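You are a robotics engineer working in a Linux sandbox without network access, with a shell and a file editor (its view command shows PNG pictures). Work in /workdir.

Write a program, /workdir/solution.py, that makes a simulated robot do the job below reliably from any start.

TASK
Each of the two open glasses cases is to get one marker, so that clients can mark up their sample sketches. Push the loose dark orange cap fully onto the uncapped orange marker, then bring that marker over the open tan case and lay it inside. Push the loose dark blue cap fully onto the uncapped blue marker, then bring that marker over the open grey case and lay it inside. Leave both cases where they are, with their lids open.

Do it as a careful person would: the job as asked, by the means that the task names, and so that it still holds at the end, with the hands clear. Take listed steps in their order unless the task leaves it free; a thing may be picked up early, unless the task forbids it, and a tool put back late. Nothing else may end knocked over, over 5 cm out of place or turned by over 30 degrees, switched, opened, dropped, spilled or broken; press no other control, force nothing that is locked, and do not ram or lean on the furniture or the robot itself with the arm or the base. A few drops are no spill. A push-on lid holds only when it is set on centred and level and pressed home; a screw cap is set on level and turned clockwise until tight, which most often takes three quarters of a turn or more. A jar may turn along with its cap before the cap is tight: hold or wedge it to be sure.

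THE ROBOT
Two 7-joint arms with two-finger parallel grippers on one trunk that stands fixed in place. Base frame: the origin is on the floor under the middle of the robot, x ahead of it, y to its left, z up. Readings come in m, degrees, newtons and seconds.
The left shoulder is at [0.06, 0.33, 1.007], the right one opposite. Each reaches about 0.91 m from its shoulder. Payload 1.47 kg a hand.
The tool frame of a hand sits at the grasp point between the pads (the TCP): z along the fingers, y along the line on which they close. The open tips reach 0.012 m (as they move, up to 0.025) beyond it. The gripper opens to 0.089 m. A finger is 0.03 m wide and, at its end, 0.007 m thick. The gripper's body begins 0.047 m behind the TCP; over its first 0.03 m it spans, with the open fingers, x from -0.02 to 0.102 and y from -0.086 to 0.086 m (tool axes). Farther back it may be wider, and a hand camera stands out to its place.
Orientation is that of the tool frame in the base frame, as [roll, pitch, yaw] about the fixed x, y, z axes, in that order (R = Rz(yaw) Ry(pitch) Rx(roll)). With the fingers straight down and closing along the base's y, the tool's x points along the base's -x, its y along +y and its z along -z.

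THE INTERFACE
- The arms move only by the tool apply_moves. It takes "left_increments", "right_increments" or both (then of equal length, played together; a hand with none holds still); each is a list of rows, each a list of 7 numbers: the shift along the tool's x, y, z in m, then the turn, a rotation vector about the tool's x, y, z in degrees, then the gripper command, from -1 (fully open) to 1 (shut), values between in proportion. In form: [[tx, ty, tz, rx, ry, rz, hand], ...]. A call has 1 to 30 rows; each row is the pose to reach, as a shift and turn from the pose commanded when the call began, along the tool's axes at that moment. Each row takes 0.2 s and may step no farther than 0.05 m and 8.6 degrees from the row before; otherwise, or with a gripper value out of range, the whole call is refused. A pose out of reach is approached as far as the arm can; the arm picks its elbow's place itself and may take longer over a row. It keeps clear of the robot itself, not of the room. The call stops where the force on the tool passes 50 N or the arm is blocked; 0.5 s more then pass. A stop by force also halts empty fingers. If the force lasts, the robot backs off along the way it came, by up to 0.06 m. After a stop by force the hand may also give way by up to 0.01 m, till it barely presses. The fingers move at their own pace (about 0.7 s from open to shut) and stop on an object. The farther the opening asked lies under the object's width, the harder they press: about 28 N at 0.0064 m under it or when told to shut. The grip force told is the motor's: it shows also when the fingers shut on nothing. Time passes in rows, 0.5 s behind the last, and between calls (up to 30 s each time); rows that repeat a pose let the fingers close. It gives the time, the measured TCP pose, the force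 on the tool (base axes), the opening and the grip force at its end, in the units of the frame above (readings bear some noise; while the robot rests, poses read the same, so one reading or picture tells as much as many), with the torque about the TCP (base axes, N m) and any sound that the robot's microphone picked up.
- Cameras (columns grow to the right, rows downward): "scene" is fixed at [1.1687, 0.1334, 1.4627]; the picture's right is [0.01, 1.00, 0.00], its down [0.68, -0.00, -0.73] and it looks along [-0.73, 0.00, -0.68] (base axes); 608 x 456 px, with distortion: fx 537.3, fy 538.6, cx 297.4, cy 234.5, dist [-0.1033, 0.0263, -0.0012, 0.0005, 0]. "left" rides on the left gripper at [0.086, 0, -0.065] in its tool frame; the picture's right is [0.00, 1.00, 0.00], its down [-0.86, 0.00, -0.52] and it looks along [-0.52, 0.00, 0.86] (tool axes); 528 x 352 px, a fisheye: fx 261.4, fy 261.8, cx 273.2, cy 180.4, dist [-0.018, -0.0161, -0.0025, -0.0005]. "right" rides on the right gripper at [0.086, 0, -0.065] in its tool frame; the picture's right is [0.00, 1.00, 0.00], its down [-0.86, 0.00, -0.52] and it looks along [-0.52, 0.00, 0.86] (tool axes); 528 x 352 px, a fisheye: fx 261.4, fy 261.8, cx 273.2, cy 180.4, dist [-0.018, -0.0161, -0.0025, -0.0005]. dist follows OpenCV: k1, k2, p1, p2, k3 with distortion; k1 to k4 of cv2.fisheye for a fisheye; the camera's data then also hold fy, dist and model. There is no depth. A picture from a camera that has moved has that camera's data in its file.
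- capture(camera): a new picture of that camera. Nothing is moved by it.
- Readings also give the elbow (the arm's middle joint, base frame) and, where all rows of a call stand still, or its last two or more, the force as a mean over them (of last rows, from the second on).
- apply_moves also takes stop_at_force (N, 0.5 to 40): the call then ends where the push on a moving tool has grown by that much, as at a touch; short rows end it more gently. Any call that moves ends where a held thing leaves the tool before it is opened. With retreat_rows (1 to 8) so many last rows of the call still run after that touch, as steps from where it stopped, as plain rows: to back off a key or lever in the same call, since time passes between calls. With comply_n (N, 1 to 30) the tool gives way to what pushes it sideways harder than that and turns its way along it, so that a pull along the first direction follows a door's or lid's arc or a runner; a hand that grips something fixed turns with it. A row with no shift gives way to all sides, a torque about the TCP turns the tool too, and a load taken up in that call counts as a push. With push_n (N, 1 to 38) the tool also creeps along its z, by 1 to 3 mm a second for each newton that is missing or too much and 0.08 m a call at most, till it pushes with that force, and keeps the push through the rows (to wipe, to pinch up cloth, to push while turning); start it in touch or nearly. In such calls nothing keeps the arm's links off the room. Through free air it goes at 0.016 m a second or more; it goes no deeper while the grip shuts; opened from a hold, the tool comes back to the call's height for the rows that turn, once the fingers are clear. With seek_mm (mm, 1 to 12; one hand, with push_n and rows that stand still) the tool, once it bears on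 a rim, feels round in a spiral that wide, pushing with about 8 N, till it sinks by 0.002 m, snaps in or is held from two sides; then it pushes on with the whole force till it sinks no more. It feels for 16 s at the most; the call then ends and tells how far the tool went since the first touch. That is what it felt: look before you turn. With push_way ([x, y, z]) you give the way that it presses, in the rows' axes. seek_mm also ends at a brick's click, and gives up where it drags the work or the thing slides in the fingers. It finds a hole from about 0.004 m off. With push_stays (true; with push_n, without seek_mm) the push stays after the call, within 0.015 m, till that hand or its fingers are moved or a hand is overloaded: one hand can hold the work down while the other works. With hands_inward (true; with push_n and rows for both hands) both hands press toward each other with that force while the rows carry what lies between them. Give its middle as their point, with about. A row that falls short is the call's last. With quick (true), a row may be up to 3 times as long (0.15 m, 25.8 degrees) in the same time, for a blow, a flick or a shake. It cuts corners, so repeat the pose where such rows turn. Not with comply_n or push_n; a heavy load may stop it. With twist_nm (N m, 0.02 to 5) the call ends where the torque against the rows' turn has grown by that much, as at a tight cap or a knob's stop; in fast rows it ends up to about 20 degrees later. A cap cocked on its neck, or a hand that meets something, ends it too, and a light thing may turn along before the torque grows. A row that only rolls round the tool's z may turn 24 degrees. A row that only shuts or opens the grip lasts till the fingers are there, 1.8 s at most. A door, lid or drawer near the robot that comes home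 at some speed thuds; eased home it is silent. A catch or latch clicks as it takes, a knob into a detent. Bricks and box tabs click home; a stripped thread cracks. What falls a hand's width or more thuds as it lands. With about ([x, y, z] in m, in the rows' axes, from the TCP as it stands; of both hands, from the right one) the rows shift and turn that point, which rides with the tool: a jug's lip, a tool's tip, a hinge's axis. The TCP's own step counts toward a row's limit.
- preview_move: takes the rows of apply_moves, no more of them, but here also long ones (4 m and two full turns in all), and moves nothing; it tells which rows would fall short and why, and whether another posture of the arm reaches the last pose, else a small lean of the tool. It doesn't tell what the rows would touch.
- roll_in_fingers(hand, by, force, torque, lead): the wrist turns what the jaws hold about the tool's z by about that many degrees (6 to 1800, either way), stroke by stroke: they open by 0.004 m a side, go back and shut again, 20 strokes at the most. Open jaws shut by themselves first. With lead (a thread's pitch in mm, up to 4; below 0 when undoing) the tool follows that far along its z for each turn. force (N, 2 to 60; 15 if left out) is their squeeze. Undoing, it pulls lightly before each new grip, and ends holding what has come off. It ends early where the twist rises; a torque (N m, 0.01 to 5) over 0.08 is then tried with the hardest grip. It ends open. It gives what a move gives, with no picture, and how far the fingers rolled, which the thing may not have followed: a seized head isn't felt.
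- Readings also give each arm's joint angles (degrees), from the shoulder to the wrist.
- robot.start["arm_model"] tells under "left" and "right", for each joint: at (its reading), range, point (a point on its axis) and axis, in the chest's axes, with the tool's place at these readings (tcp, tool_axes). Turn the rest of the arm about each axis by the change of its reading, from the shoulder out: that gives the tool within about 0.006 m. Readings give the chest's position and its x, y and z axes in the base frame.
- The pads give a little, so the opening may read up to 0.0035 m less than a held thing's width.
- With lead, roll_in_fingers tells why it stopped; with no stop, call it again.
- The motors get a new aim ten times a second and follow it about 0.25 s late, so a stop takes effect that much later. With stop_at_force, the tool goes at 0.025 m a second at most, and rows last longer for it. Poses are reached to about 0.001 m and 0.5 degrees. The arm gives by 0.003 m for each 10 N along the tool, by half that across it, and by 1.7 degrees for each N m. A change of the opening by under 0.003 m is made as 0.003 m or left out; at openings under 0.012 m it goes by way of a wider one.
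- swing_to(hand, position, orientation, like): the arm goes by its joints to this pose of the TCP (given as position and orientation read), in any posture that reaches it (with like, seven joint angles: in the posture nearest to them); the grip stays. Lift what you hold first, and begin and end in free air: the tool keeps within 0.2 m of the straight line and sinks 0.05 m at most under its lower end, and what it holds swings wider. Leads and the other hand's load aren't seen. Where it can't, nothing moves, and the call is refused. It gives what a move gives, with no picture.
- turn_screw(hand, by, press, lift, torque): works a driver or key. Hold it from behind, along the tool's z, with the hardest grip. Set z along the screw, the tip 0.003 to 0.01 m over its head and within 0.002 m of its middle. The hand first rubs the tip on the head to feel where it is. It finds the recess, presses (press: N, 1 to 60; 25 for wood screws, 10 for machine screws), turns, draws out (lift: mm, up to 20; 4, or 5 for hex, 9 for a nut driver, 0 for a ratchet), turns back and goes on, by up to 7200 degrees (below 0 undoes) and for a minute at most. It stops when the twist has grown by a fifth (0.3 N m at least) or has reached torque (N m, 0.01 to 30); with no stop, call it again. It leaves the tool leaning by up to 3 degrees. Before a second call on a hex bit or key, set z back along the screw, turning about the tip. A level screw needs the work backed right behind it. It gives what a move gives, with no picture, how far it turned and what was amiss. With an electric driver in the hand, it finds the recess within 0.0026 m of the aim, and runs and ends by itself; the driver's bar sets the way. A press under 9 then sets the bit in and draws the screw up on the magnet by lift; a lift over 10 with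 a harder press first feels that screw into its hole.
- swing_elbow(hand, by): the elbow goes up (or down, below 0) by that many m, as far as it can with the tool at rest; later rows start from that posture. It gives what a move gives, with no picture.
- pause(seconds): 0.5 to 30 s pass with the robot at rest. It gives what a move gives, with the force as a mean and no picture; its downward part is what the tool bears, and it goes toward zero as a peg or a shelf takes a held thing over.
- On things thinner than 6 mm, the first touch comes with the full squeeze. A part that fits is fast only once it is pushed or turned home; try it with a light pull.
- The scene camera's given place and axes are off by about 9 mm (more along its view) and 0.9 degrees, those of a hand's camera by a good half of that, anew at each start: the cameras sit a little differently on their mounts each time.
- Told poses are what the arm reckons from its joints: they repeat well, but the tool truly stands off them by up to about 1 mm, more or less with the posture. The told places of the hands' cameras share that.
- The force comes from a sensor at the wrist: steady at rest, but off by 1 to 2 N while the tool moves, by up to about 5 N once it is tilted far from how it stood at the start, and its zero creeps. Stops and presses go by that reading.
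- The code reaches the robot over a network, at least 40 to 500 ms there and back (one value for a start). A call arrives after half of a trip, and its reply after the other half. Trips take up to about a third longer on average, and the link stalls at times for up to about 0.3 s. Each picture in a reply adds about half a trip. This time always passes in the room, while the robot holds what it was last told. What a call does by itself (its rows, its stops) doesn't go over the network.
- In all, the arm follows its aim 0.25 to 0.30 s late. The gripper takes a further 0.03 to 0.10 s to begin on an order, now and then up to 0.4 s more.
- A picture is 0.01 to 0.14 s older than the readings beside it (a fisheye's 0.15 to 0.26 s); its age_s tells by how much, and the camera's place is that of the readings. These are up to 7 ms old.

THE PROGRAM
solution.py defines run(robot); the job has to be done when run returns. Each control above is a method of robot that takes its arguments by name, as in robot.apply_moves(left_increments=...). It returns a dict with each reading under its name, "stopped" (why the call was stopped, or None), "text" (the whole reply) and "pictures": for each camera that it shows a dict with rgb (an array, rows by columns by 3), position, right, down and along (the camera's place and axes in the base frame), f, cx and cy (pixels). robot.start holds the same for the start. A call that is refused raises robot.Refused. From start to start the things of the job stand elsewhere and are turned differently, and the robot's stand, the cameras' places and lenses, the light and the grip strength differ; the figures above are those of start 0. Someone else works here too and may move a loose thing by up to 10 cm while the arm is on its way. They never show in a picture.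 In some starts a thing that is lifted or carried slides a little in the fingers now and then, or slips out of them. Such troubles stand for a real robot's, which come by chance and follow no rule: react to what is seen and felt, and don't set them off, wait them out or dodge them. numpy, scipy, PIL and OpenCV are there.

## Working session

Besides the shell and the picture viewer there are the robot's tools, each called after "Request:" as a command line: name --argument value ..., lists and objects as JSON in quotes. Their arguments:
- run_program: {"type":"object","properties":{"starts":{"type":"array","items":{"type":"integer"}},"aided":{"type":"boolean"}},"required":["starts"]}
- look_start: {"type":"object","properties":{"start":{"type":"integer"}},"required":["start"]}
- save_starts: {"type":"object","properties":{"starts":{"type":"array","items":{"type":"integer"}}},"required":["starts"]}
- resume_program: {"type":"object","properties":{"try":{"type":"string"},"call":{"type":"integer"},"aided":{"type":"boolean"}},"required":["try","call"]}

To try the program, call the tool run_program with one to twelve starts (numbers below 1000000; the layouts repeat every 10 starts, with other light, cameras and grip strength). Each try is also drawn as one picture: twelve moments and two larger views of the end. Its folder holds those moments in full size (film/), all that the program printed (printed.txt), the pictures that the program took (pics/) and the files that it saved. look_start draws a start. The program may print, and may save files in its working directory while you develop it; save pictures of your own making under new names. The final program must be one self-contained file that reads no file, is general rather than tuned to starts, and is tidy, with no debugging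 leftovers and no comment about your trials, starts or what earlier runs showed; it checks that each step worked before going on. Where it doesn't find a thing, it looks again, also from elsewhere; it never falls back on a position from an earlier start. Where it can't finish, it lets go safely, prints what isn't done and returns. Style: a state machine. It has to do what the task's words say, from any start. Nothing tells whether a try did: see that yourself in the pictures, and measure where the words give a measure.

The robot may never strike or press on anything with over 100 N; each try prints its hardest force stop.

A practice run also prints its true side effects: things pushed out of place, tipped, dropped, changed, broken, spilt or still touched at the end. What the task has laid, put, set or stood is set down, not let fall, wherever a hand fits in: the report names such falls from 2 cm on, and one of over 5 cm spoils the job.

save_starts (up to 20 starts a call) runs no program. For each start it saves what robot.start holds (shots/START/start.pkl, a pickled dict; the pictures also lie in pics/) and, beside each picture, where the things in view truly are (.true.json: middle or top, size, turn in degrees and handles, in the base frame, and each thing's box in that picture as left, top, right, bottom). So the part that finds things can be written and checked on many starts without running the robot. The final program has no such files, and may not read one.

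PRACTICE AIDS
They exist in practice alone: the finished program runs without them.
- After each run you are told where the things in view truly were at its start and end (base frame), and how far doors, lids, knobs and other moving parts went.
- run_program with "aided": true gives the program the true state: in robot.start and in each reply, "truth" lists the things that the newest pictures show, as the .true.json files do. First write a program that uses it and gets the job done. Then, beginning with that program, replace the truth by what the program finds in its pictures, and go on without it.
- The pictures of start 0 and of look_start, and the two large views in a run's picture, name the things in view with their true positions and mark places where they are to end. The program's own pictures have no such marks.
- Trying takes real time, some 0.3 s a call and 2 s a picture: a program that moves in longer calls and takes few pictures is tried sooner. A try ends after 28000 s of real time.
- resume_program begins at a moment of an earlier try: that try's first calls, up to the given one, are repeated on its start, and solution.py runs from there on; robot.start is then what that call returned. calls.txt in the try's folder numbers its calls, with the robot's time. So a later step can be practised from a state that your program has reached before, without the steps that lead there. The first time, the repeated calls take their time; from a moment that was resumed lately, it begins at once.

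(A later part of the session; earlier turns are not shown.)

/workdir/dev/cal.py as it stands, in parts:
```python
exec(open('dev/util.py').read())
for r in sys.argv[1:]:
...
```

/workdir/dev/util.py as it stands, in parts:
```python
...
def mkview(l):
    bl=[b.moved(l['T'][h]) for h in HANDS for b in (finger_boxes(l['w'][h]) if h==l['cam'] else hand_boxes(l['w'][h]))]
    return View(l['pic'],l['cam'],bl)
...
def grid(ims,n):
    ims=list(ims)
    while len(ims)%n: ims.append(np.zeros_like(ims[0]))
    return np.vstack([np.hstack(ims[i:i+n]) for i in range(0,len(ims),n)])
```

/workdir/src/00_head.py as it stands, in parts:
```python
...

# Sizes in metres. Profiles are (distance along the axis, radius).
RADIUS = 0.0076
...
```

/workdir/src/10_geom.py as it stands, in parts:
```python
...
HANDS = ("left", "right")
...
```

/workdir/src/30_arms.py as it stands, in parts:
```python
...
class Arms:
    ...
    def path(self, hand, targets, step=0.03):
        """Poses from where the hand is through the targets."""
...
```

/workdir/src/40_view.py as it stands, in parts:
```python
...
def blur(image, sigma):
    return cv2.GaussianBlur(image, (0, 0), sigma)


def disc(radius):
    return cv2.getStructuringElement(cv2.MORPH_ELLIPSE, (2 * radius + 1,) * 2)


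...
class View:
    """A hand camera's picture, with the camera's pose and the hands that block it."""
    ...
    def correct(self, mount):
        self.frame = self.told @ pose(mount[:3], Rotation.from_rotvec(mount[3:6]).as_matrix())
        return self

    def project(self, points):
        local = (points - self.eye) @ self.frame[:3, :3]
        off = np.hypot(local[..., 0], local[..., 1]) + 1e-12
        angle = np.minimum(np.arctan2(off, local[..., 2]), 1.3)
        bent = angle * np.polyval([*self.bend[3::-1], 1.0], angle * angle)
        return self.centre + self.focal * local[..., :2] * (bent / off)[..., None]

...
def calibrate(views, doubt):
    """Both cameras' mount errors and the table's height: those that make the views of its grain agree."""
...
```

View /workdir/dev/a.png

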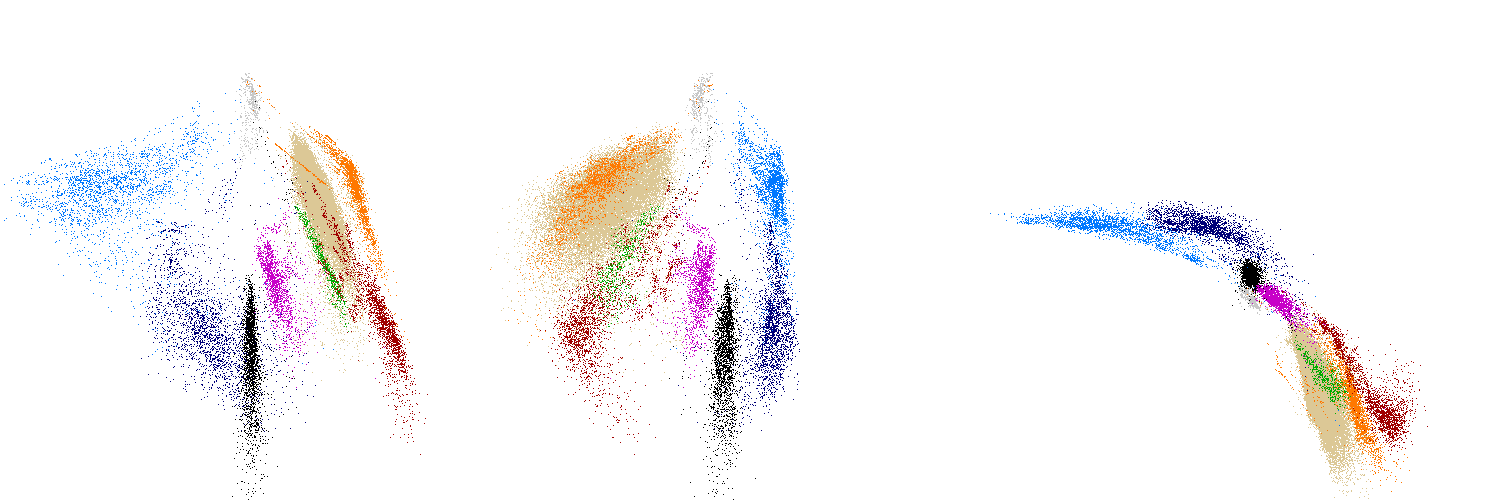

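```bash
cd /workdir && python3 - <<'E'
s=open('src/40_view.py').read()
s=s.replace('''    def project(self, points):''','''    def tell_colours(self, wood):
        """Rate every pixel for each paint, with the table's wood as the measure of the light."""
        smooth = blur(self.rgb, 0.8)
        red, green, blue = cv2.split(smooth * (WOOD / wood).astype(np.float32) + 3)
        warmth, hue = (red - blue) / (red + blue), (green - blue) / np.maximum(red - blue, 8)
        warm = ramp(warmth, 0.22, 0.36)
        clipped = ramp(smooth[..., 0], 236, 250) * ramp(warmth, 0.36, 0.46) * ramp(hue, 0.56, 0.48)
        neutral = ramp(abs(warmth - 0.03), 0.22, 0.12)
        self.paint = {
            "orange": np.maximum(warm * ramp(hue, 0.44, 0.38) * ramp(red, 135, 185), clipped),
            "dark orange": warm * ramp(hue, 0.39, 0.31) * ramp(red, 185, 145),
            "blue": ramp(warmth, -0.2, -0.4) * ramp(blue, 55, 90),
            "dark blue": ramp(warmth, -0.06, -0.2) * ramp(green, 95, 65),
            "white": ramp(abs(warmth - 0.08), 0.3, 0.17) * ramp(green, 95, 135),
            "lining": neutral * ramp(red, 62, 40)}
        self.warmth, self.tone = warmth, np.sqrt(blur(self.rgb, 0.6) + 4)
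        return self

    def project(self, points):''')
s=s.replace('''def disc(radius):''','''def ramp(values, zero, one):
    return np.clip((values - zero) / (one - zero), 0, 1)


def disc(radius):''')
open('src/40_view.py','w').write(s)
h=open('src/00_head.py').read()
h=h.replace("# Sizes in metres.","# Pictures are scaled so that the table's wood has this colour.\nWOOD = np.array([154.0, 91.0, 39.0])\n\n# Sizes in metres.")
open('src/00_head.py','w').write(h)
u=open('dev/util.py').read()
u+='''
def load(r):
    r=glob.glob('/workdir/runs/*'+r)[-1]; D=pickle.load(open(r+'/log.pkl','rb')); P=D['pics']
    n=sum(l['tag'] in('start','survey') for l in P); V=[mkview(l) for l in P[:n]]
    if not os.path.exists(r+'/cal.pkl'): pickle.dump(calibrate(V,1e-6),open(r+'/cal.pkl','wb'))
    M,z=pickle.load(open(r+'/cal.pkl','rb'))
    ref={h:np.median(np.vstack([v.rgb[v.wood>0] for v in V if v.hand==h]),0) for h in HANDS}
    return D,lambda i: mkview(P[i]).correct(M[P[i]['cam']]).tell_colours(ref[P[i]['cam']]),n
def canvas(v,k=2): return np.ascontiguousarray(cv2.resize(v.rgb[...,::-1].astype(np.uint8),None,fx=k,fy=k,interpolation=cv2.INTER_CUBIC))
'''
open('dev/util.py','w').write(u)
E
cat > dev/paint.py <<'E'
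exec(open('dev/util.py').read())
C={'orange':(0,140,255),'dark orange':(0,0,255),'blue':(255,200,0),'dark blue':(255,0,80),'white':(200,200,200),'lining':(0,110,0)}
ims=[]
for a in sys.argv[1:]:
    r,i=a.split(':'); D,get,n=load(r); v=get(int(i))
    ims.append(np.vstack([canvas(v,1),np.clip(sum(v.paint[k][...,None]*np.array(c) for k,c in C.items()),0,255).astype(np.uint8)]))
cv2.imwrite('dev/a.png',grid(ims,3))
E
python3 dev/paint.py 008_start2:7 008_start2:8 009_start21:6 012_start27:19 009_start23:8 012_start28:7
python3 - <<'E'
import sys; sys.path.insert(0,'/workdir'); import os; os.chdir('/workdir')
exec(open('dev/util.py').read())
print(sorted(int(np.median(v.rgb[v.wood>0][:,0])) for i in range(20) for h in HANDS for v in [View(pickle.load(open(f'shots/{i}/start.pkl','rb'))['pictures'][h],h,[])]))
E
```

```text
[120, 126, 130, 137, 141, 141, 141, 142, 142, 143, 143, 143, 149, 150, 151, 151, 152, 153, 153, 154, 157, 157, 159, 160, 161, 162, 165, 166, 169, 169, 170, 171, 172, 172, 175, 175, 180, 180, 189, 228]
```

View /workdir/dev/a.png

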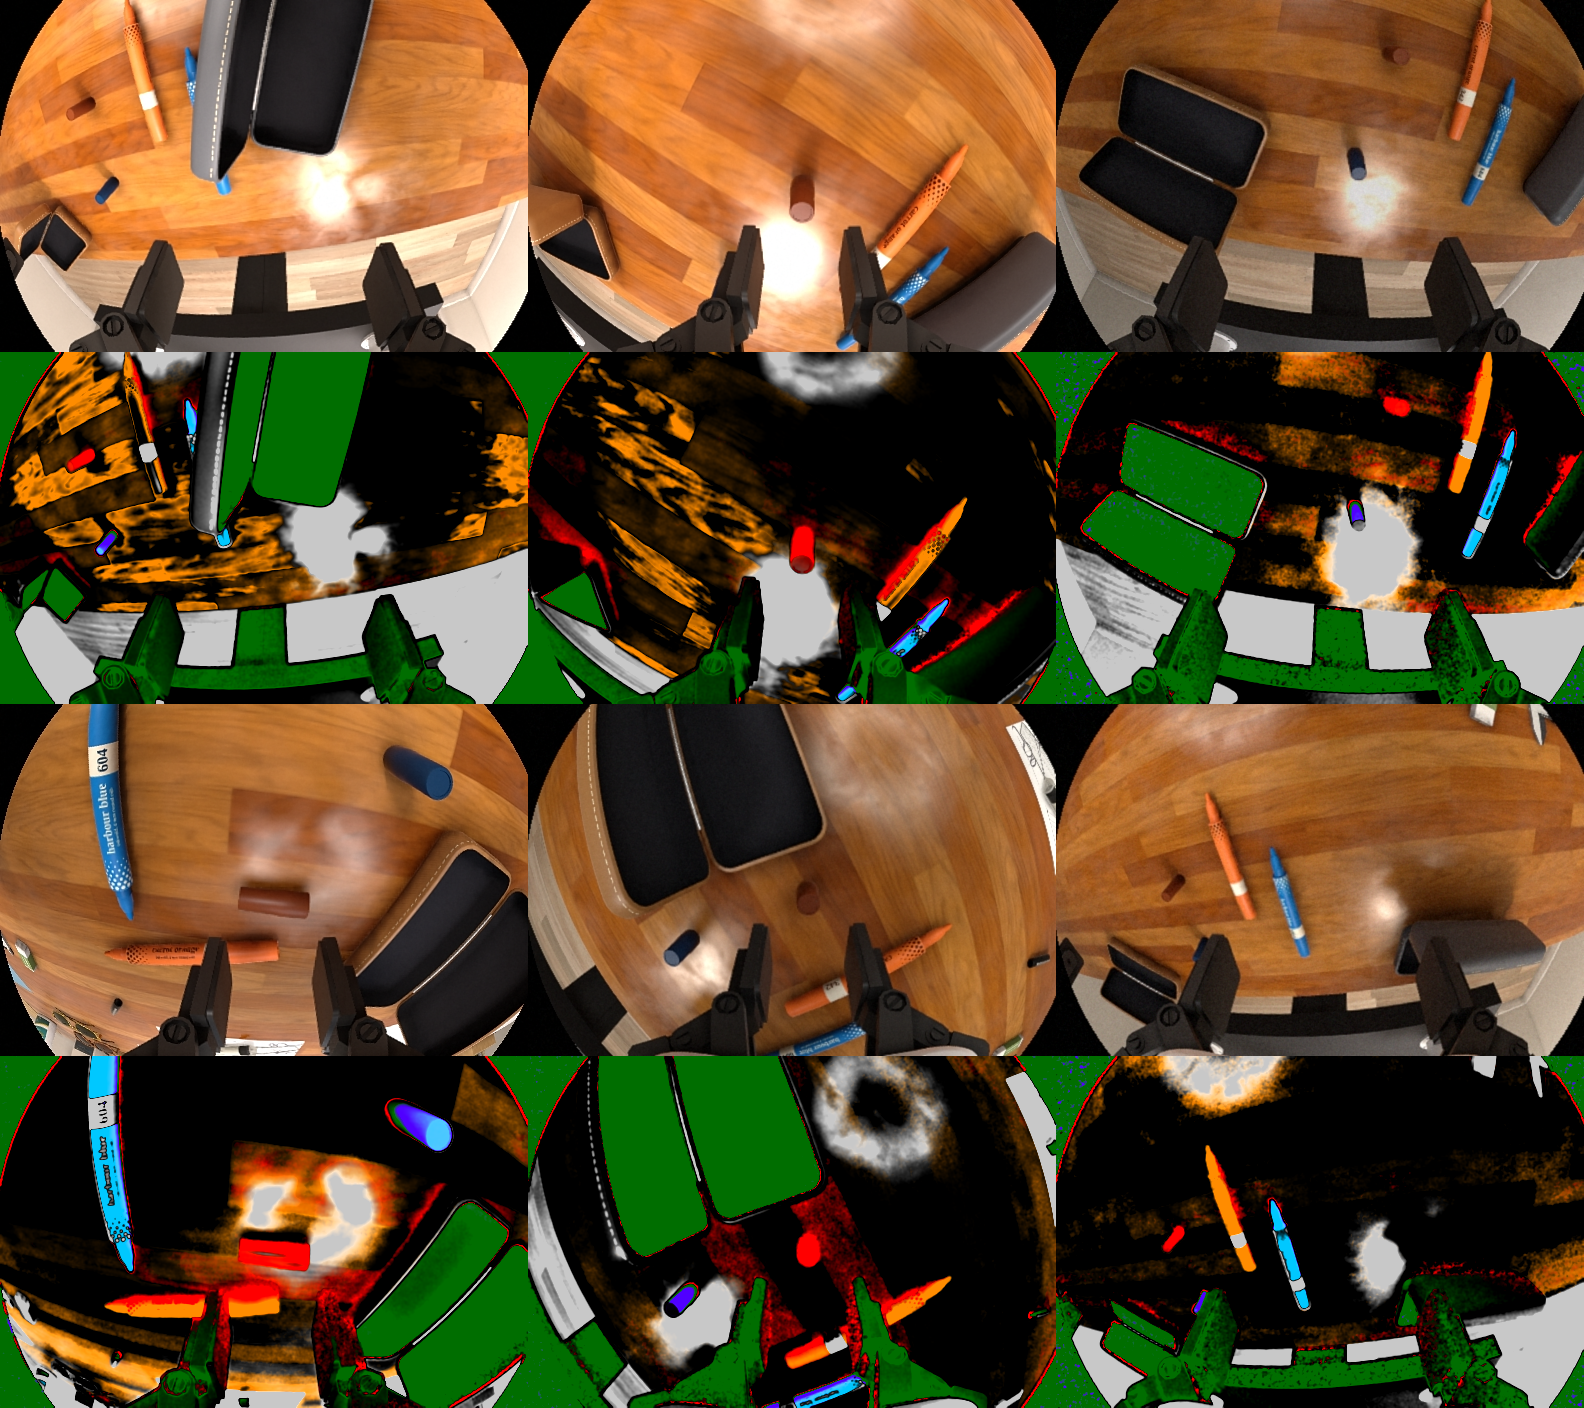

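```bash
cd /workdir && wc -l src/* dev/*.py && cat src/00_head.py src/10_geom.py src/20_shapes.py
```

```text
   60 src/00_head.py
   83 src/10_geom.py
  210 src/20_shapes.py
  140 src/30_arms.py
  130 src/40_view.py
  311 src/60_plan.py
  408 src/70_machine.py
    5 dev/cal.py
   71 dev/cal0.py
   40 dev/col.py
   22 dev/e1.py
   42 dev/e2.py
   24 dev/e3.py
   15 dev/e4.py
   23 dev/e5.py
   24 dev/e6.py
    6 dev/head.py
   65 dev/lib0.py
    4 dev/ls.py
    7 dev/paint.py
   39 dev/plan_test.py
   14 dev/press.py
   10 dev/q.py
    7 dev/show.py
   23 dev/slips.py
   46 dev/spy.py
   25 dev/stub_eyes.py
   20 dev/t1.py
    7 dev/tab.py
    8 dev/tr.py
   34 dev/util.py
 1923 total
"""Cap the orange and the blue marker and lay each one in its glasses case.

A state machine. The hand cameras calibrate themselves on the table's grain, find
the things by colour and fit their outlines. One hand takes the cap, the other the
marker; they are lined up by eye, pushed together till the cap snaps home, and the
marker is tilted into its case. Every state checks its result and picks the next.
"""

import itertools
from collections import Counter
from dataclasses import dataclass, replace
from functools import lru_cache

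import cv2
import numpy as np
from scipy.spatial.transform import Rotation

JOBS = (("orange", "tan"), ("blue", "grey"))

# The table's height is taken as built unless the cameras find it off by more than this.
TABLE_HEIGHT, TABLE_DOUBT = 0.75, 0.003

# Pictures are scaled so that the table's wood has this colour.
WOOD = np.array([154.0, 91.0, 39.0])

# Sizes in metres. Profiles are (distance along the axis, radius).
RADIUS = 0.0076
MARKER_LENGTH, SHOULDER, CAP_LENGTH = 0.150, 0.119, 0.039
BAND = (0.0355, 0.050)
BARREL = ((0.0, 0.0064), (BAND[0], RADIUS), (SHOULDER, RADIUS))
NIB = ((SHOULDER, 0.0052), (0.136, 0.0052), (0.142, 0.0028), (MARKER_LENGTH, 0.0014))
CAP = ((0.0, RADIUS), (CAP_LENGTH, 0.0062))
LENGTH = {"marker": MARKER_LENGTH, "cap": CAP_LENGTH, "capped": SHOULDER + CAP_LENGTH}

CASE_INNER, CASE_OUTER = (0.080, 0.035), (0.0835, 0.0385)
CASE_FLOOR, CASE_RIM, CASE_CORNER = 0.002, 0.022, 0.012
LID_ANGLE, LID_DEPTH = 100.0, 0.022

FULL_OPENING, FINGER_HALF, FINGER_THICK = 0.0887, 0.015, 0.007
UPPER_ARM, FOREARM, FOREARM_SKEW, WRIST_BACK, WRIST_ASIDE = 0.298, 0.351, 0.222, 0.247, 0.076
MAX_STRETCH, MAX_WRIST_ROLL, LEAST_WRIST_FOLD = 0.635, 150.0, 14.0
RELEASE_OPENING, LEAST_GRIP = 0.026, 0.009

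# The cap is set down this far before the nib, and slides on freely to this depth.
LINE_UP_GAP, CATCH_DEPTH, LOOSE_DEPTH = 0.008, 0.012, 0.0295

# The shut hands start this far from the marker's ends; the cost of each turn of a hand to it.
PUSH_GAP, MOST_PUSH = 0.004, 40.0
PUSH_SPINS = {180: 0.0, 0: 0.5, 90: 1.0, -90: 1.0}

# Poses of the left hand for the first look (x, y, z, yaw, pitch); the right one mirrors them.
SURVEY_POSES = ((0.56, 0.22, 0.97, -90, 0), (0.53, 0.21, 1.00, -10, 28), (0.60, 0.14, 0.92, 10, 0))

# Offsets of the cap (aside, up) to try in turn, should its rim catch on the neck.
PROBES = ((0.0, 0.0), (0.0008, 0.0004), (-0.0008, 0.0004), (0.0, 0.001))

# How often a state may be entered for one marker.
VISITS = {"search": 10, "take": 24, "set_down": 18, "slip_on": 7, "press_home": 5, "lay": 8, "decide": 120}


# ---------------------------------------------------------------- geometry

UP = np.array([0.0, 0.0, 1.0])
HANDS = ("left", "right")
OTHER = {"left": "right", "right": "left"}
OUTWARD = {"left": 1.0, "right": -1.0}


def unit(v):
    v = np.asarray(v, float)
    return v / max(np.linalg.norm(v), 1e-12)


def cross(a, b):
    return np.array([a[1] * b[2] - a[2] * b[1], a[2] * b[0] - a[0] * b[2], a[0] * b[1] - a[1] * b[0]])


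def turn(vector):
    """Rotation matrix of a rotation vector given in degrees."""
    return Rotation.from_rotvec(np.asarray(vector, float), degrees=True).as_matrix()


def turn_vector(matrix):
    return Rotation.from_matrix(matrix).as_rotvec(degrees=True)


def pose(position, axes=None):
    matrix = np.eye(4)
    matrix[:3, 3] = position
    if axes is not None:
        matrix[:3, :3] = axes
    return matrix


def inverse(matrix):
    return pose(-matrix[:3, :3].T @ matrix[:3, 3], matrix[:3, :3].T)


def apply(matrix, points):
    return points @ matrix[:3, :3].T + matrix[:3, 3]


def shifted(matrix, shift):
    return pose(matrix[:3, 3] + shift, matrix[:3, :3])


def axes_from(z, x):
    """Axes with the given z, and x as near as possible to the given one."""
    z = unit(z)
    x = np.asarray(x, float) - z * np.dot(x, z)
    if np.linalg.norm(x) < 1e-6:
        x = cross(z, np.eye(3)[np.argmin(abs(z))])
    x = unit(x)
    return np.array([x, cross(z, x), z]).T


def heading(degrees):
    return np.array([np.cos(np.radians(degrees)), np.sin(np.radians(degrees)), 0.0])


def bearing(v):
    return np.degrees(np.arctan2(v[1], v[0]))


def angle_between(a, b):
    return np.degrees(np.arctan2(np.linalg.norm(cross(a, b)), np.dot(a, b)))


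def wrap(degrees):
    return (degrees + 180.0) % 360.0 - 180.0


def hand_axes(yaw, pitch=0.0, roll=0.0):
    """Fingers down, camera toward the heading yaw; pitch swings the fingers that way."""
    return axes_from(-UP, heading(yaw)) @ turn([0, pitch, 0]) @ turn([roll, 0, 0])


def lean_and_yaw(axes):
    """Split a tool orientation into a lean from the vertical and a yaw."""
    lean = unit(cross(-UP, axes[:, 2])) * angle_between(-UP, axes[:, 2])
    return lean, bearing(turn(-lean) @ axes[:, 0])


# ---------------------------------------------------------------- shapes

@dataclass
class Box:
    frame: np.ndarray
    half: np.ndarray

    @staticmethod
    def spanning(x, y, z):
        ends = np.sort([x, y, z], axis=1)
        return Box(pose(ends.mean(1)), np.diff(ends, axis=1)[:, 0] / 2)

    def moved(self, matrix):
        return Box(matrix @ self.frame, self.half)

    def distance(self, points):
        over = abs((points - self.frame[:3, 3]) @ self.frame[:3, :3]) - self.half
        return np.linalg.norm(np.maximum(over, 0), axis=-1) + np.minimum(over.max(-1), 0)

    def surface(self, spacing):
        ticks = [np.linspace(-h, h, int(np.ceil(2 * h / spacing)) + 1) for h in self.half]
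        grid = np.stack(np.meshgrid(*ticks, indexing="ij"), -1).reshape(-1, 3)
        return apply(self.frame, grid[(abs(grid) > self.half - 1e-9).any(1)])

    def hides(self, eye, points, margin=0.0):
        """Which of the points lie behind the box, seen from the eye."""
        start = (eye - self.frame[:3, 3]) @ self.frame[:3, :3]
        way = (points - eye) @ self.frame[:3, :3] + 1e-12
        a, b = (-self.half - margin - start) / way, (self.half + margin - start) / way
        enter, leave = np.minimum(a, b).max(-1), np.maximum(a, b).min(-1)
        return (enter < leave) & (enter < 1) & (enter > 0)


def clearance(points, boxes):
    """Least distance of the points from the boxes, told up to 5 cm."""
    low, high, least = points.min(0), points.max(0), 0.05
    for box in boxes:
        centre, extent = box.frame[:3, 3], abs(box.frame[:3, :3]) @ box.half + least
        if (centre + extent > low).all() and (centre - extent < high).all():
            near = points[(abs(points - centre) < extent).all(1)]
            if len(near):
                least = min(least, box.distance(near).min())
    return least


def fingertip(opening):
    """How far the fingertips reach beyond the TCP."""
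    return float(np.interp(opening, (0.0, 0.015, 0.03, 0.05, 0.07, FULL_OPENING),
                           (0.0243, 0.0253, 0.025, 0.0228, 0.0186, 0.0121)))


def finger_boxes(opening):
    inner, tip = opening / 2, fingertip(opening)
    steps = ((FINGER_HALF, 0.0, FINGER_THICK, 0.0, 0.060),
             (0.011, 0.004, 0.014, 0.007, 0.060),
             (0.017, 0.004, 0.024, 0.040, 0.075))
    return [Box.spanning((-x, x), (side * (inner + y0), side * (inner + y1)), (tip - z0, tip - z1))
            for side in (1, -1) for x, y0, y1, z0, z1 in steps]


def hand_boxes(opening):
    """The hand in its tool frame: fingers, links, body, wrist and camera."""
    links = 0.043 + opening / 2
    return finger_boxes(opening) + [
        Box.spanning((-0.014, 0.014), (-links, links), (-0.090, fingertip(opening) - 0.062)),
        Box.spanning((-0.024, 0.024), (-0.050, 0.050), (-0.077, -0.047)),
        Box.spanning((-0.055, 0.040), (-0.053, 0.053), (-0.150, -0.077)),
        Box.spanning((-0.048, 0.048), (-0.048, 0.048), (-0.290, -0.150)),
        Box.spanning((0.068, 0.106), (-0.018, 0.018), (-0.095, -0.050)),
        Box.spanning((0.030, 0.085), (-0.010, 0.010), (-0.150, -0.085))]


@lru_cache(maxsize=None)
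def hand_points(millimetres):
    return np.vstack([box.surface(0.006 if box.half.min() < 0.012 else 0.012)
                      for box in hand_boxes(millimetres / 1000)])


@dataclass
class Part:
    """A marker, a cap or a capped marker. The frame's z runs from the rear or the mouth."""
    kind: str
    colour: str
    frame: np.ndarray

    @property
    def axis(self):
        return self.frame[:3, 2]

    @property
    def length(self):
        return LENGTH[self.kind]

    @property
    def middle(self):
        return self.at(self.length / 2)

    @property
    def upright(self):
        return abs(self.axis[2]) > 0.9

    def at(self, station):
        return self.frame[:3, 3] + np.multiply.outer(station, self.axis)

    def moved(self, matrix):
        return replace(self, frame=matrix @ self.frame)

    def profile(self):
        if self.kind == "cap":
            return np.array(CAP)
        front = NIB if self.kind == "marker" else [(SHOULDER + s, r) for s, r in CAP]
        return np.array([*BARREL, *front])

    def boxes(self):
        side = (-RADIUS * 0.9, RADIUS * 0.9)
        return [Box.spanning(side, side, (0, self.length)).moved(self.frame)]

    def points(self):
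        stations = np.linspace(0, self.length, int(self.length / 0.005) + 1)
        radii = np.interp(stations, *self.profile().T)
        ring = np.array([heading(a) for a in range(0, 360, 45)])
        return apply(self.frame, (radii[:, None, None] * ring + np.outer(stations, UP)[:, None]).reshape(-1, 3))


@dataclass
class Case:
    """An open case. Its frame lies on the table: x along it, y toward the lid."""
    colour: str
    frame: np.ndarray

    @property
    def middle(self):
        return self.frame[:3, 3]

    @property
    def lid_frame(self):
        """The lid's own frame: that of the tray, mirrored in the rim and swung open."""
        hinge = np.array([0, CASE_OUTER[1], CASE_RIM])
        swing = pose(hinge, turn([-LID_ANGLE, 0, 0])) @ pose(-hinge)
        return self.frame @ swing @ pose([0, 0, CASE_RIM])

    def moved(self, matrix):
        return replace(self, frame=matrix @ self.frame)

    def lid_box(self):
        a, b = CASE_OUTER
        return Box.spanning((-a, a), (-b, b), (0, LID_DEPTH)).moved(self.lid_frame)

    def side_walls(self):
        (a, b), height = CASE_OUTER, (0, CASE_RIM)
        return [Box.spanning((-a, a), (k * CASE_INNER[1], k * b), height).moved(self.frame) for k in (1, -1)]

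    def end_walls(self):
        (a, b), height = CASE_OUTER, (0, CASE_RIM)
        return [Box.spanning((k * CASE_INNER[0], k * a), (-b, b), height).moved(self.frame) for k in (1, -1)]

    def boxes(self):
        return [self.lid_box()] + self.side_walls() + self.end_walls()

    def covers(self, point, margin=0.0):
        return bool((abs(apply(inverse(self.frame), point)[:2]) < np.add(CASE_INNER, margin)).all())


def displacement(before, after):
    """The least motion that takes one believed pose of a thing to another."""
    if isinstance(before, Case):
        return after.frame @ inverse(before.frame)
    swing = turn(unit(cross(before.axis, after.axis)) * angle_between(before.axis, after.axis))
    return pose(after.middle, swing) @ pose(-before.middle)


def separation(before, after):
    """How far the ends of a thing are apart in two believed poses."""
    ends = np.outer((-1, 1), [CASE_INNER[0], 0, 0]) if isinstance(before, Case) else np.outer((0, before.length), UP)
    return np.linalg.norm(apply(before.frame, ends) - apply(after.frame, ends), axis=1).max()


def centred(part):
    """A part, in tool axes, as the closing pads leave it: midway between them."""
    flat = np.array([1.0, 0.0, 1.0])
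    axis = unit(part.axis * flat)
    return replace(part, frame=pose(part.middle * flat - axis * part.length / 2, axes_from(axis, [0, 1, 0])))


def lies_in(part, case):
    ends = part.at(np.array([0.0, part.length]))
    low = ends[:, 2].max() < case.middle[2] + CASE_FLOOR + RADIUS + 0.007
    return low and all(case.covers(end, 0.003) for end in ends)




def cap_on(marker, depth):
    """The marker's cap, in line with it, with the nib this deep inside."""
    return Part("cap", marker.colour, pose(marker.at(MARKER_LENGTH - depth), marker.frame[:3, :3]))


def depth_in(marker, cap):
    """How deep the nib is in the cap; None unless the two are about in line."""
    offset = cap.at(0.0) - marker.at(MARKER_LENGTH)
    depth = -offset @ marker.axis
    aside, angle = (0.003, 10) if depth > 0 else (0.008, 25)
    if np.linalg.norm(cross(offset, marker.axis)) < aside and angle_between(marker.axis, cap.axis) < angle:
        return depth
    return None


def cap_side(marker):
    """The hand toward which the nib points."""
    return "left" if marker.axis[1] > 0 else "right"
```

```bash
cd /workdir && cat src/30_arms.py src/40_view.py
```

```text
# ---------------------------------------------------------------- arms

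class Arms:
    """The robot's controls in terms of absolute tool poses."""

    def __init__(self, robot):
        self.robot = robot
        self.reading = robot.start
        self.opening = {hand: robot.start[hand + "_width"] for hand in HANDS}
        self.shoulder, self.roll_sign = {}, {}
        chest = np.array(robot.start["chest position"])
        for hand in HANDS:
            model = robot.start["arm_model"][hand]
            self.shoulder[hand] = chest + model["point"][1]
            self.roll_sign[hand] = -np.sign(np.dot(model["axis"][6], model["tool_axes"][2]))

    def tool(self, hand):
        axes = Rotation.from_euler("xyz", self.reading[hand + "_orientation"], degrees=True)
        return pose(self.reading[hand + "_position"], axes.as_matrix())

    def width(self, hand):
        return self.reading[hand + "_width"]

    def force(self, hand):
        return np.array(self.reading[hand + "_wrist_force"])

    def posture(self, hand, tool):
        """With the elbow up: the shoulder's distance from the wrist, and the wrist's three angles."""
        z = tool[:3, 2]
        flange = tool[:3, 3] - WRIST_BACK * z - self.shoulder[hand]
        forearm = unit(flange)
        for _ in range(3):
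            wrist = flange - WRIST_ASIDE * unit(forearm - z * (forearm @ z))
            stretch = np.linalg.norm(wrist)
            bend = np.arccos(np.clip((stretch ** 2 + FOREARM ** 2 - UPPER_ARM ** 2) / (2 * stretch * FOREARM), -1, 1))
            dip = bend + FOREARM_SKEW - np.arcsin(wrist[2] / stretch)
            ahead = heading(bearing(wrist))
            forearm = ahead * np.cos(dip) - UP * np.sin(dip)
        side, hinge = cross(UP, ahead), cross(forearm, z)
        return (stretch, np.degrees(np.arctan2(hinge @ cross(forearm, side), hinge @ side)),
                angle_between(forearm, z), np.degrees(np.arctan2(hinge @ tool[:3, 0], -hinge @ tool[:3, 1])))

    def wrist_roll(self, hand, tool):
        return self.posture(hand, tool)[3]

    def line(self, hand, start, end, step=0.03, roll_now=None):
        """Poses from start to end, eased, yawing the way that the last joint allows."""
        lean0, yaw0 = lean_and_yaw(start[:3, :3])
        lean1, yaw1 = lean_and_yaw(end[:3, :3])
        roll0 = self.wrist_roll(hand, start)
        if roll_now is not None:
            roll0 = roll_now + wrap(roll0 - roll_now)
        spin = wrap(yaw1 - yaw0)
        if abs(spin) > 20:
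            spin += 360 * round((self.wrist_roll(hand, end) - roll0 - spin) / 360)
        shift = end[:3, 3] - start[:3, 3]
        degrees = abs(spin) + np.linalg.norm(lean1 - lean0)
        count = int(max(np.linalg.norm(shift) / step, degrees / 6.2)) + 1
        poses = []
        for k in range(1, count + 1):
            t = k / count - 0.3 * np.sin(2 * np.pi * k / count) / (2 * np.pi)
            axes = turn(lean0 + t * (lean1 - lean0)) @ hand_axes(yaw0 + t * spin)
            poses.append(pose(start[:3, 3] + t * shift, axes))
        return poses

    def path(self, hand, targets, step=0.03):
        """Poses from where the hand is through the targets."""
        here, poses = self.tool(hand), []
        roll_now = self.roll_sign[hand] * self.reading[hand + "_joint angles"][6]
        for target in targets:
            poses += self.line(hand, here, target, step, roll_now)
            here, roll_now = target, None
        return poses

    def rows(self, hand, poses):
        base = inverse(self.tool(hand))
        grip = float(np.clip(1 - 2 * self.opening[hand] / FULL_OPENING, -1, 1))
        rows, last = [], np.zeros(3)
        for step in (base @ p for p in poses):
            short = turn_vector(step[:3, :3])
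            last = min((short, short - 360 * unit(short)), key=lambda v: np.linalg.norm(v - last))
            rows.append([*map(float, step[:3, 3]), *map(float, last), grip])
        return rows

    def play(self, paths, rest=2, **options):
        """Run the hands along their poses; False if a call was stopped."""
        count = max(len(p) for p in paths.values()) + rest
        paths = {hand: p + p[-1:] * (count - len(p)) for hand, p in paths.items()}
        size = int(np.ceil(count / np.ceil(count / 21)))
        for first in range(0, count, size):
            rows = {hand + "_increments": self.rows(hand, p[first:first + size])
                    for hand, p in paths.items()}
            self.reading = self.robot.apply_moves(**rows, **options)
            if self.reading["stopped"]:
                return False
        return True

    def move(self, hand, *targets, step=0.03, **options):
        return self.play({hand: self.path(hand, targets, step)}, **options)

    def nudge(self, hand, shift, step=0.005, **options):
        return self.move(hand, shifted(self.tool(hand), shift), step=step, **options)

    def trim(self, hand, target):
        """Take out what is left of the error at a pose just reached."""
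        for _ in range(2):
            error = inverse(target) @ self.tool(hand)
            if np.linalg.norm(error[:3, 3]) < 0.0005 and np.linalg.norm(turn_vector(error[:3, :3])) < 0.35:
                break
            self.move(hand, target, step=0.005)

    def set_opening(self, hand, opening):
        self.opening[hand] = opening
        self.play({hand: [self.tool(hand)]}, rest=3)

    def raise_elbow(self, hand):
        """Undo the elbow's drift to the side; the tool stays where it is."""
        if abs(self.reading[hand + "_joint angles"][2]) > 40:
            try:
                self.reading = self.robot.swing_elbow(hand=hand, by=0.2)
            except self.robot.Refused:
                pass

    def rest(self, seconds=0.5):
        self.reading = self.robot.pause(seconds=seconds)

    def can_reach(self, hand, poses):
        """Ask the robot whether the hand can follow these poses from where it is."""
        stride = int(np.ceil(len(poses) / 30))
        rows = self.rows(hand, poses[::-stride][::-1])
        try:
            reply = self.robot.preview_move(**{hand + "_increments": rows})
        except self.robot.Refused:
            return False
        return "would fall short" not in reply["text"]

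    def picture(self, camera):
        return self.robot.capture(camera=camera)["pictures"][camera]




# ---------------------------------------------------------------- pictures

def blur(image, sigma):
    return cv2.GaussianBlur(image, (0, 0), sigma)


def ramp(values, zero, one):
    return np.clip((values - zero) / (one - zero), 0, 1)


def disc(radius):
    return cv2.getStructuringElement(cv2.MORPH_ELLIPSE, (2 * radius + 1,) * 2)


def plane(low, high, spacing, height):
    """A level grid of points."""
    xs, ys = (np.arange(a, b, spacing, dtype=np.float32) for a, b in zip(low, high))
    return np.stack([*np.meshgrid(xs, ys, indexing="ij"), np.full((len(xs), len(ys)), height, np.float32)], -1)


def sample(image, pixels):
    pixels = np.asarray(pixels, np.float32)
    grid = pixels if pixels.ndim == 3 else pixels[None]
    values = cv2.remap(image, grid[..., 0], grid[..., 1], cv2.INTER_LINEAR, borderMode=cv2.BORDER_REPLICATE)
    return values if pixels.ndim == 3 else values[0]


class View:
    """A hand camera's picture, with the camera's pose and the hands that block it."""

    def __init__(self, picture, hand, blockers):
        self.hand, self.blockers = hand, blockers
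        self.rgb = picture["rgb"].astype(np.float32)
        self.focal = np.array([picture["f"], picture["fy"]])
        self.centre = np.array([picture["cx"], picture["cy"]])
        self.bend = np.asarray(picture["dist"], float)
        left, _, right = np.linalg.svd(np.array([picture[k] for k in ("right", "down", "along")]).T)
        self.told = self.frame = pose(picture["position"], left @ right)
        red, green, blue = cv2.split(blur(self.rgb, 1.0) + 1)
        wood = (red > 35) & (green > 0.40 * red) & (green < 0.82 * red) & (blue < 0.52 * red)
        self.wood = cv2.erode(wood.astype(np.float32), disc(3))

    @property
    def eye(self):
        return self.frame[:3, 3]

    def correct(self, mount):
        self.frame = self.told @ pose(mount[:3], Rotation.from_rotvec(mount[3:6]).as_matrix())
        return self

    def tell_colours(self, wood):
        """Rate every pixel for each paint, with the table's wood as the measure of the light."""
        smooth = blur(self.rgb, 0.8)
        red, green, blue = cv2.split(smooth * (WOOD / wood).astype(np.float32) + 3)
        warmth, hue = (red - blue) / (red + blue), (green - blue) / np.maximum(red - blue, 8)
        warm = ramp(warmth, 0.22, 0.36)
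        clipped = ramp(smooth[..., 0], 236, 250) * ramp(warmth, 0.36, 0.46) * ramp(hue, 0.56, 0.48)
        neutral = ramp(abs(warmth - 0.03), 0.22, 0.12)
        self.paint = {
            "orange": np.maximum(warm * ramp(hue, 0.44, 0.38) * ramp(red, 135, 185), clipped),
            "dark orange": warm * ramp(hue, 0.39, 0.31) * ramp(red, 185, 145),
            "blue": ramp(warmth, -0.2, -0.4) * ramp(blue, 55, 90),
            "dark blue": ramp(warmth, -0.06, -0.2) * ramp(green, 95, 65),
            "white": ramp(abs(warmth - 0.08), 0.3, 0.17) * ramp(green, 95, 135),
            "lining": neutral * ramp(red, 62, 40)}
        self.warmth, self.tone = warmth, np.sqrt(blur(self.rgb, 0.6) + 4)
        return self

    def project(self, points):
        local = (points - self.eye) @ self.frame[:3, :3]
        off = np.hypot(local[..., 0], local[..., 1]) + 1e-12
        angle = np.minimum(np.arctan2(off, local[..., 2]), 1.3)
        bent = angle * np.polyval([*self.bend[3::-1], 1.0], angle * angle)
        return self.centre + self.focal * local[..., :2] * (bent / off)[..., None]

    def inside(self, pixels, border=3):
        size = np.array(self.rgb.shape[1::-1])
        lit = np.linalg.norm((pixels - self.centre) / self.focal, axis=-1) < 0.96
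        return lit & ((pixels >= border) & (pixels < size - 1 - border)).all(-1)

    def shows(self, points, boxes=(), margin=0.001):
        seen = self.inside(self.project(points))
        for box in (*self.blockers, *boxes):
            seen &= ~box.hides(self.eye, points, margin)
        return seen

    def steep(self, points, least=0.5):
        """Which of the points are looked down on, not seen at a grazing angle."""
        rays = points - self.eye
        return -rays[..., 2] > least * np.linalg.norm(rays, axis=-1)


def grain(view, grid, sigma):
    """The table's grain as one view shows it on a grid: values, their slopes by the unknowns, validity."""
    pixels = view.project(grid)
    valid = (sample(view.wood, pixels) * (view.inside(pixels) & view.steep(grid, 0.55)) > 0.99).astype(np.float32)
    light = np.log(sample(view.rgb, pixels)[..., :2].sum(-1) + 10) * valid
    fine, coarse = (blur(light, s) / (blur(valid, s) + 1e-6) for s in (sigma, 4 * sigma))
    rays = grid - view.eye
    gx, gy = np.gradient(fine - coarse, grid[1, 0, 0] - grid[0, 0, 0])
    slope = np.stack([gx, gy, -(gx * rays[..., 0] + gy * rays[..., 1]) / rays[..., 2]], -1)
    local = slope @ view.frame[:3, :3]
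    slopes = np.concatenate([-local, -np.cross(rays @ view.frame[:3, :3], local), slope[..., 2:]], -1)
    return fine - coarse, slopes, cv2.erode(valid, disc(int(2 * sigma))) > 0


def calibrate(views, doubt):
    """Both cameras' mount errors and the table's height: those that make the views of its grain agree."""
    unknowns = np.zeros(13)
    prior = np.diag(1 / np.array(([0.005] * 3 + [0.01] * 3) * 2 + [doubt]) ** 2)
    for spacing, sigma, rounds in ((0.004, 1.3, 4), (0.002, 1.0, 3), (0.0012, 1.0, 2)):
        for _ in range(rounds):
            normal, gradient = prior.copy(), -prior @ unknowns
            for first, hand in zip((0, 6), HANDS):
                own, columns = [v for v in views if v.hand == hand], [*range(first, first + 6), 12]
                middle = np.mean([v.eye[:2] for v in own], axis=0)
                grid = plane(middle - 0.2, middle + 0.2, spacing, TABLE_HEIGHT + unknowns[12])
                layers = [grain(v.correct(unknowns[columns]), grid, sigma) for v in own]
                for (a, slopes_a, valid_a), (b, slopes_b, valid_b) in itertools.combinations(layers, 2):
                    both = valid_a & valid_b
                    if both.sum() > 100:
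                        error, slopes = (a - b)[both], slopes_a[both] - slopes_b[both]
                        spread = 1.5 * np.median(abs(error))
                        weight = 1 / (1 + (error / (2 * spread)) ** 2) / (12 * (spread * sigma) ** 2)
                        normal[np.ix_(columns, columns)] += slopes.T @ (slopes * weight[:, None])
                        gradient[columns] -= slopes.T @ (weight * error)
            unknowns += np.linalg.solve(normal, gradient)
    return {"left": unknowns[:6], "right": unknowns[6:12]}, TABLE_HEIGHT + unknowns[12]
```

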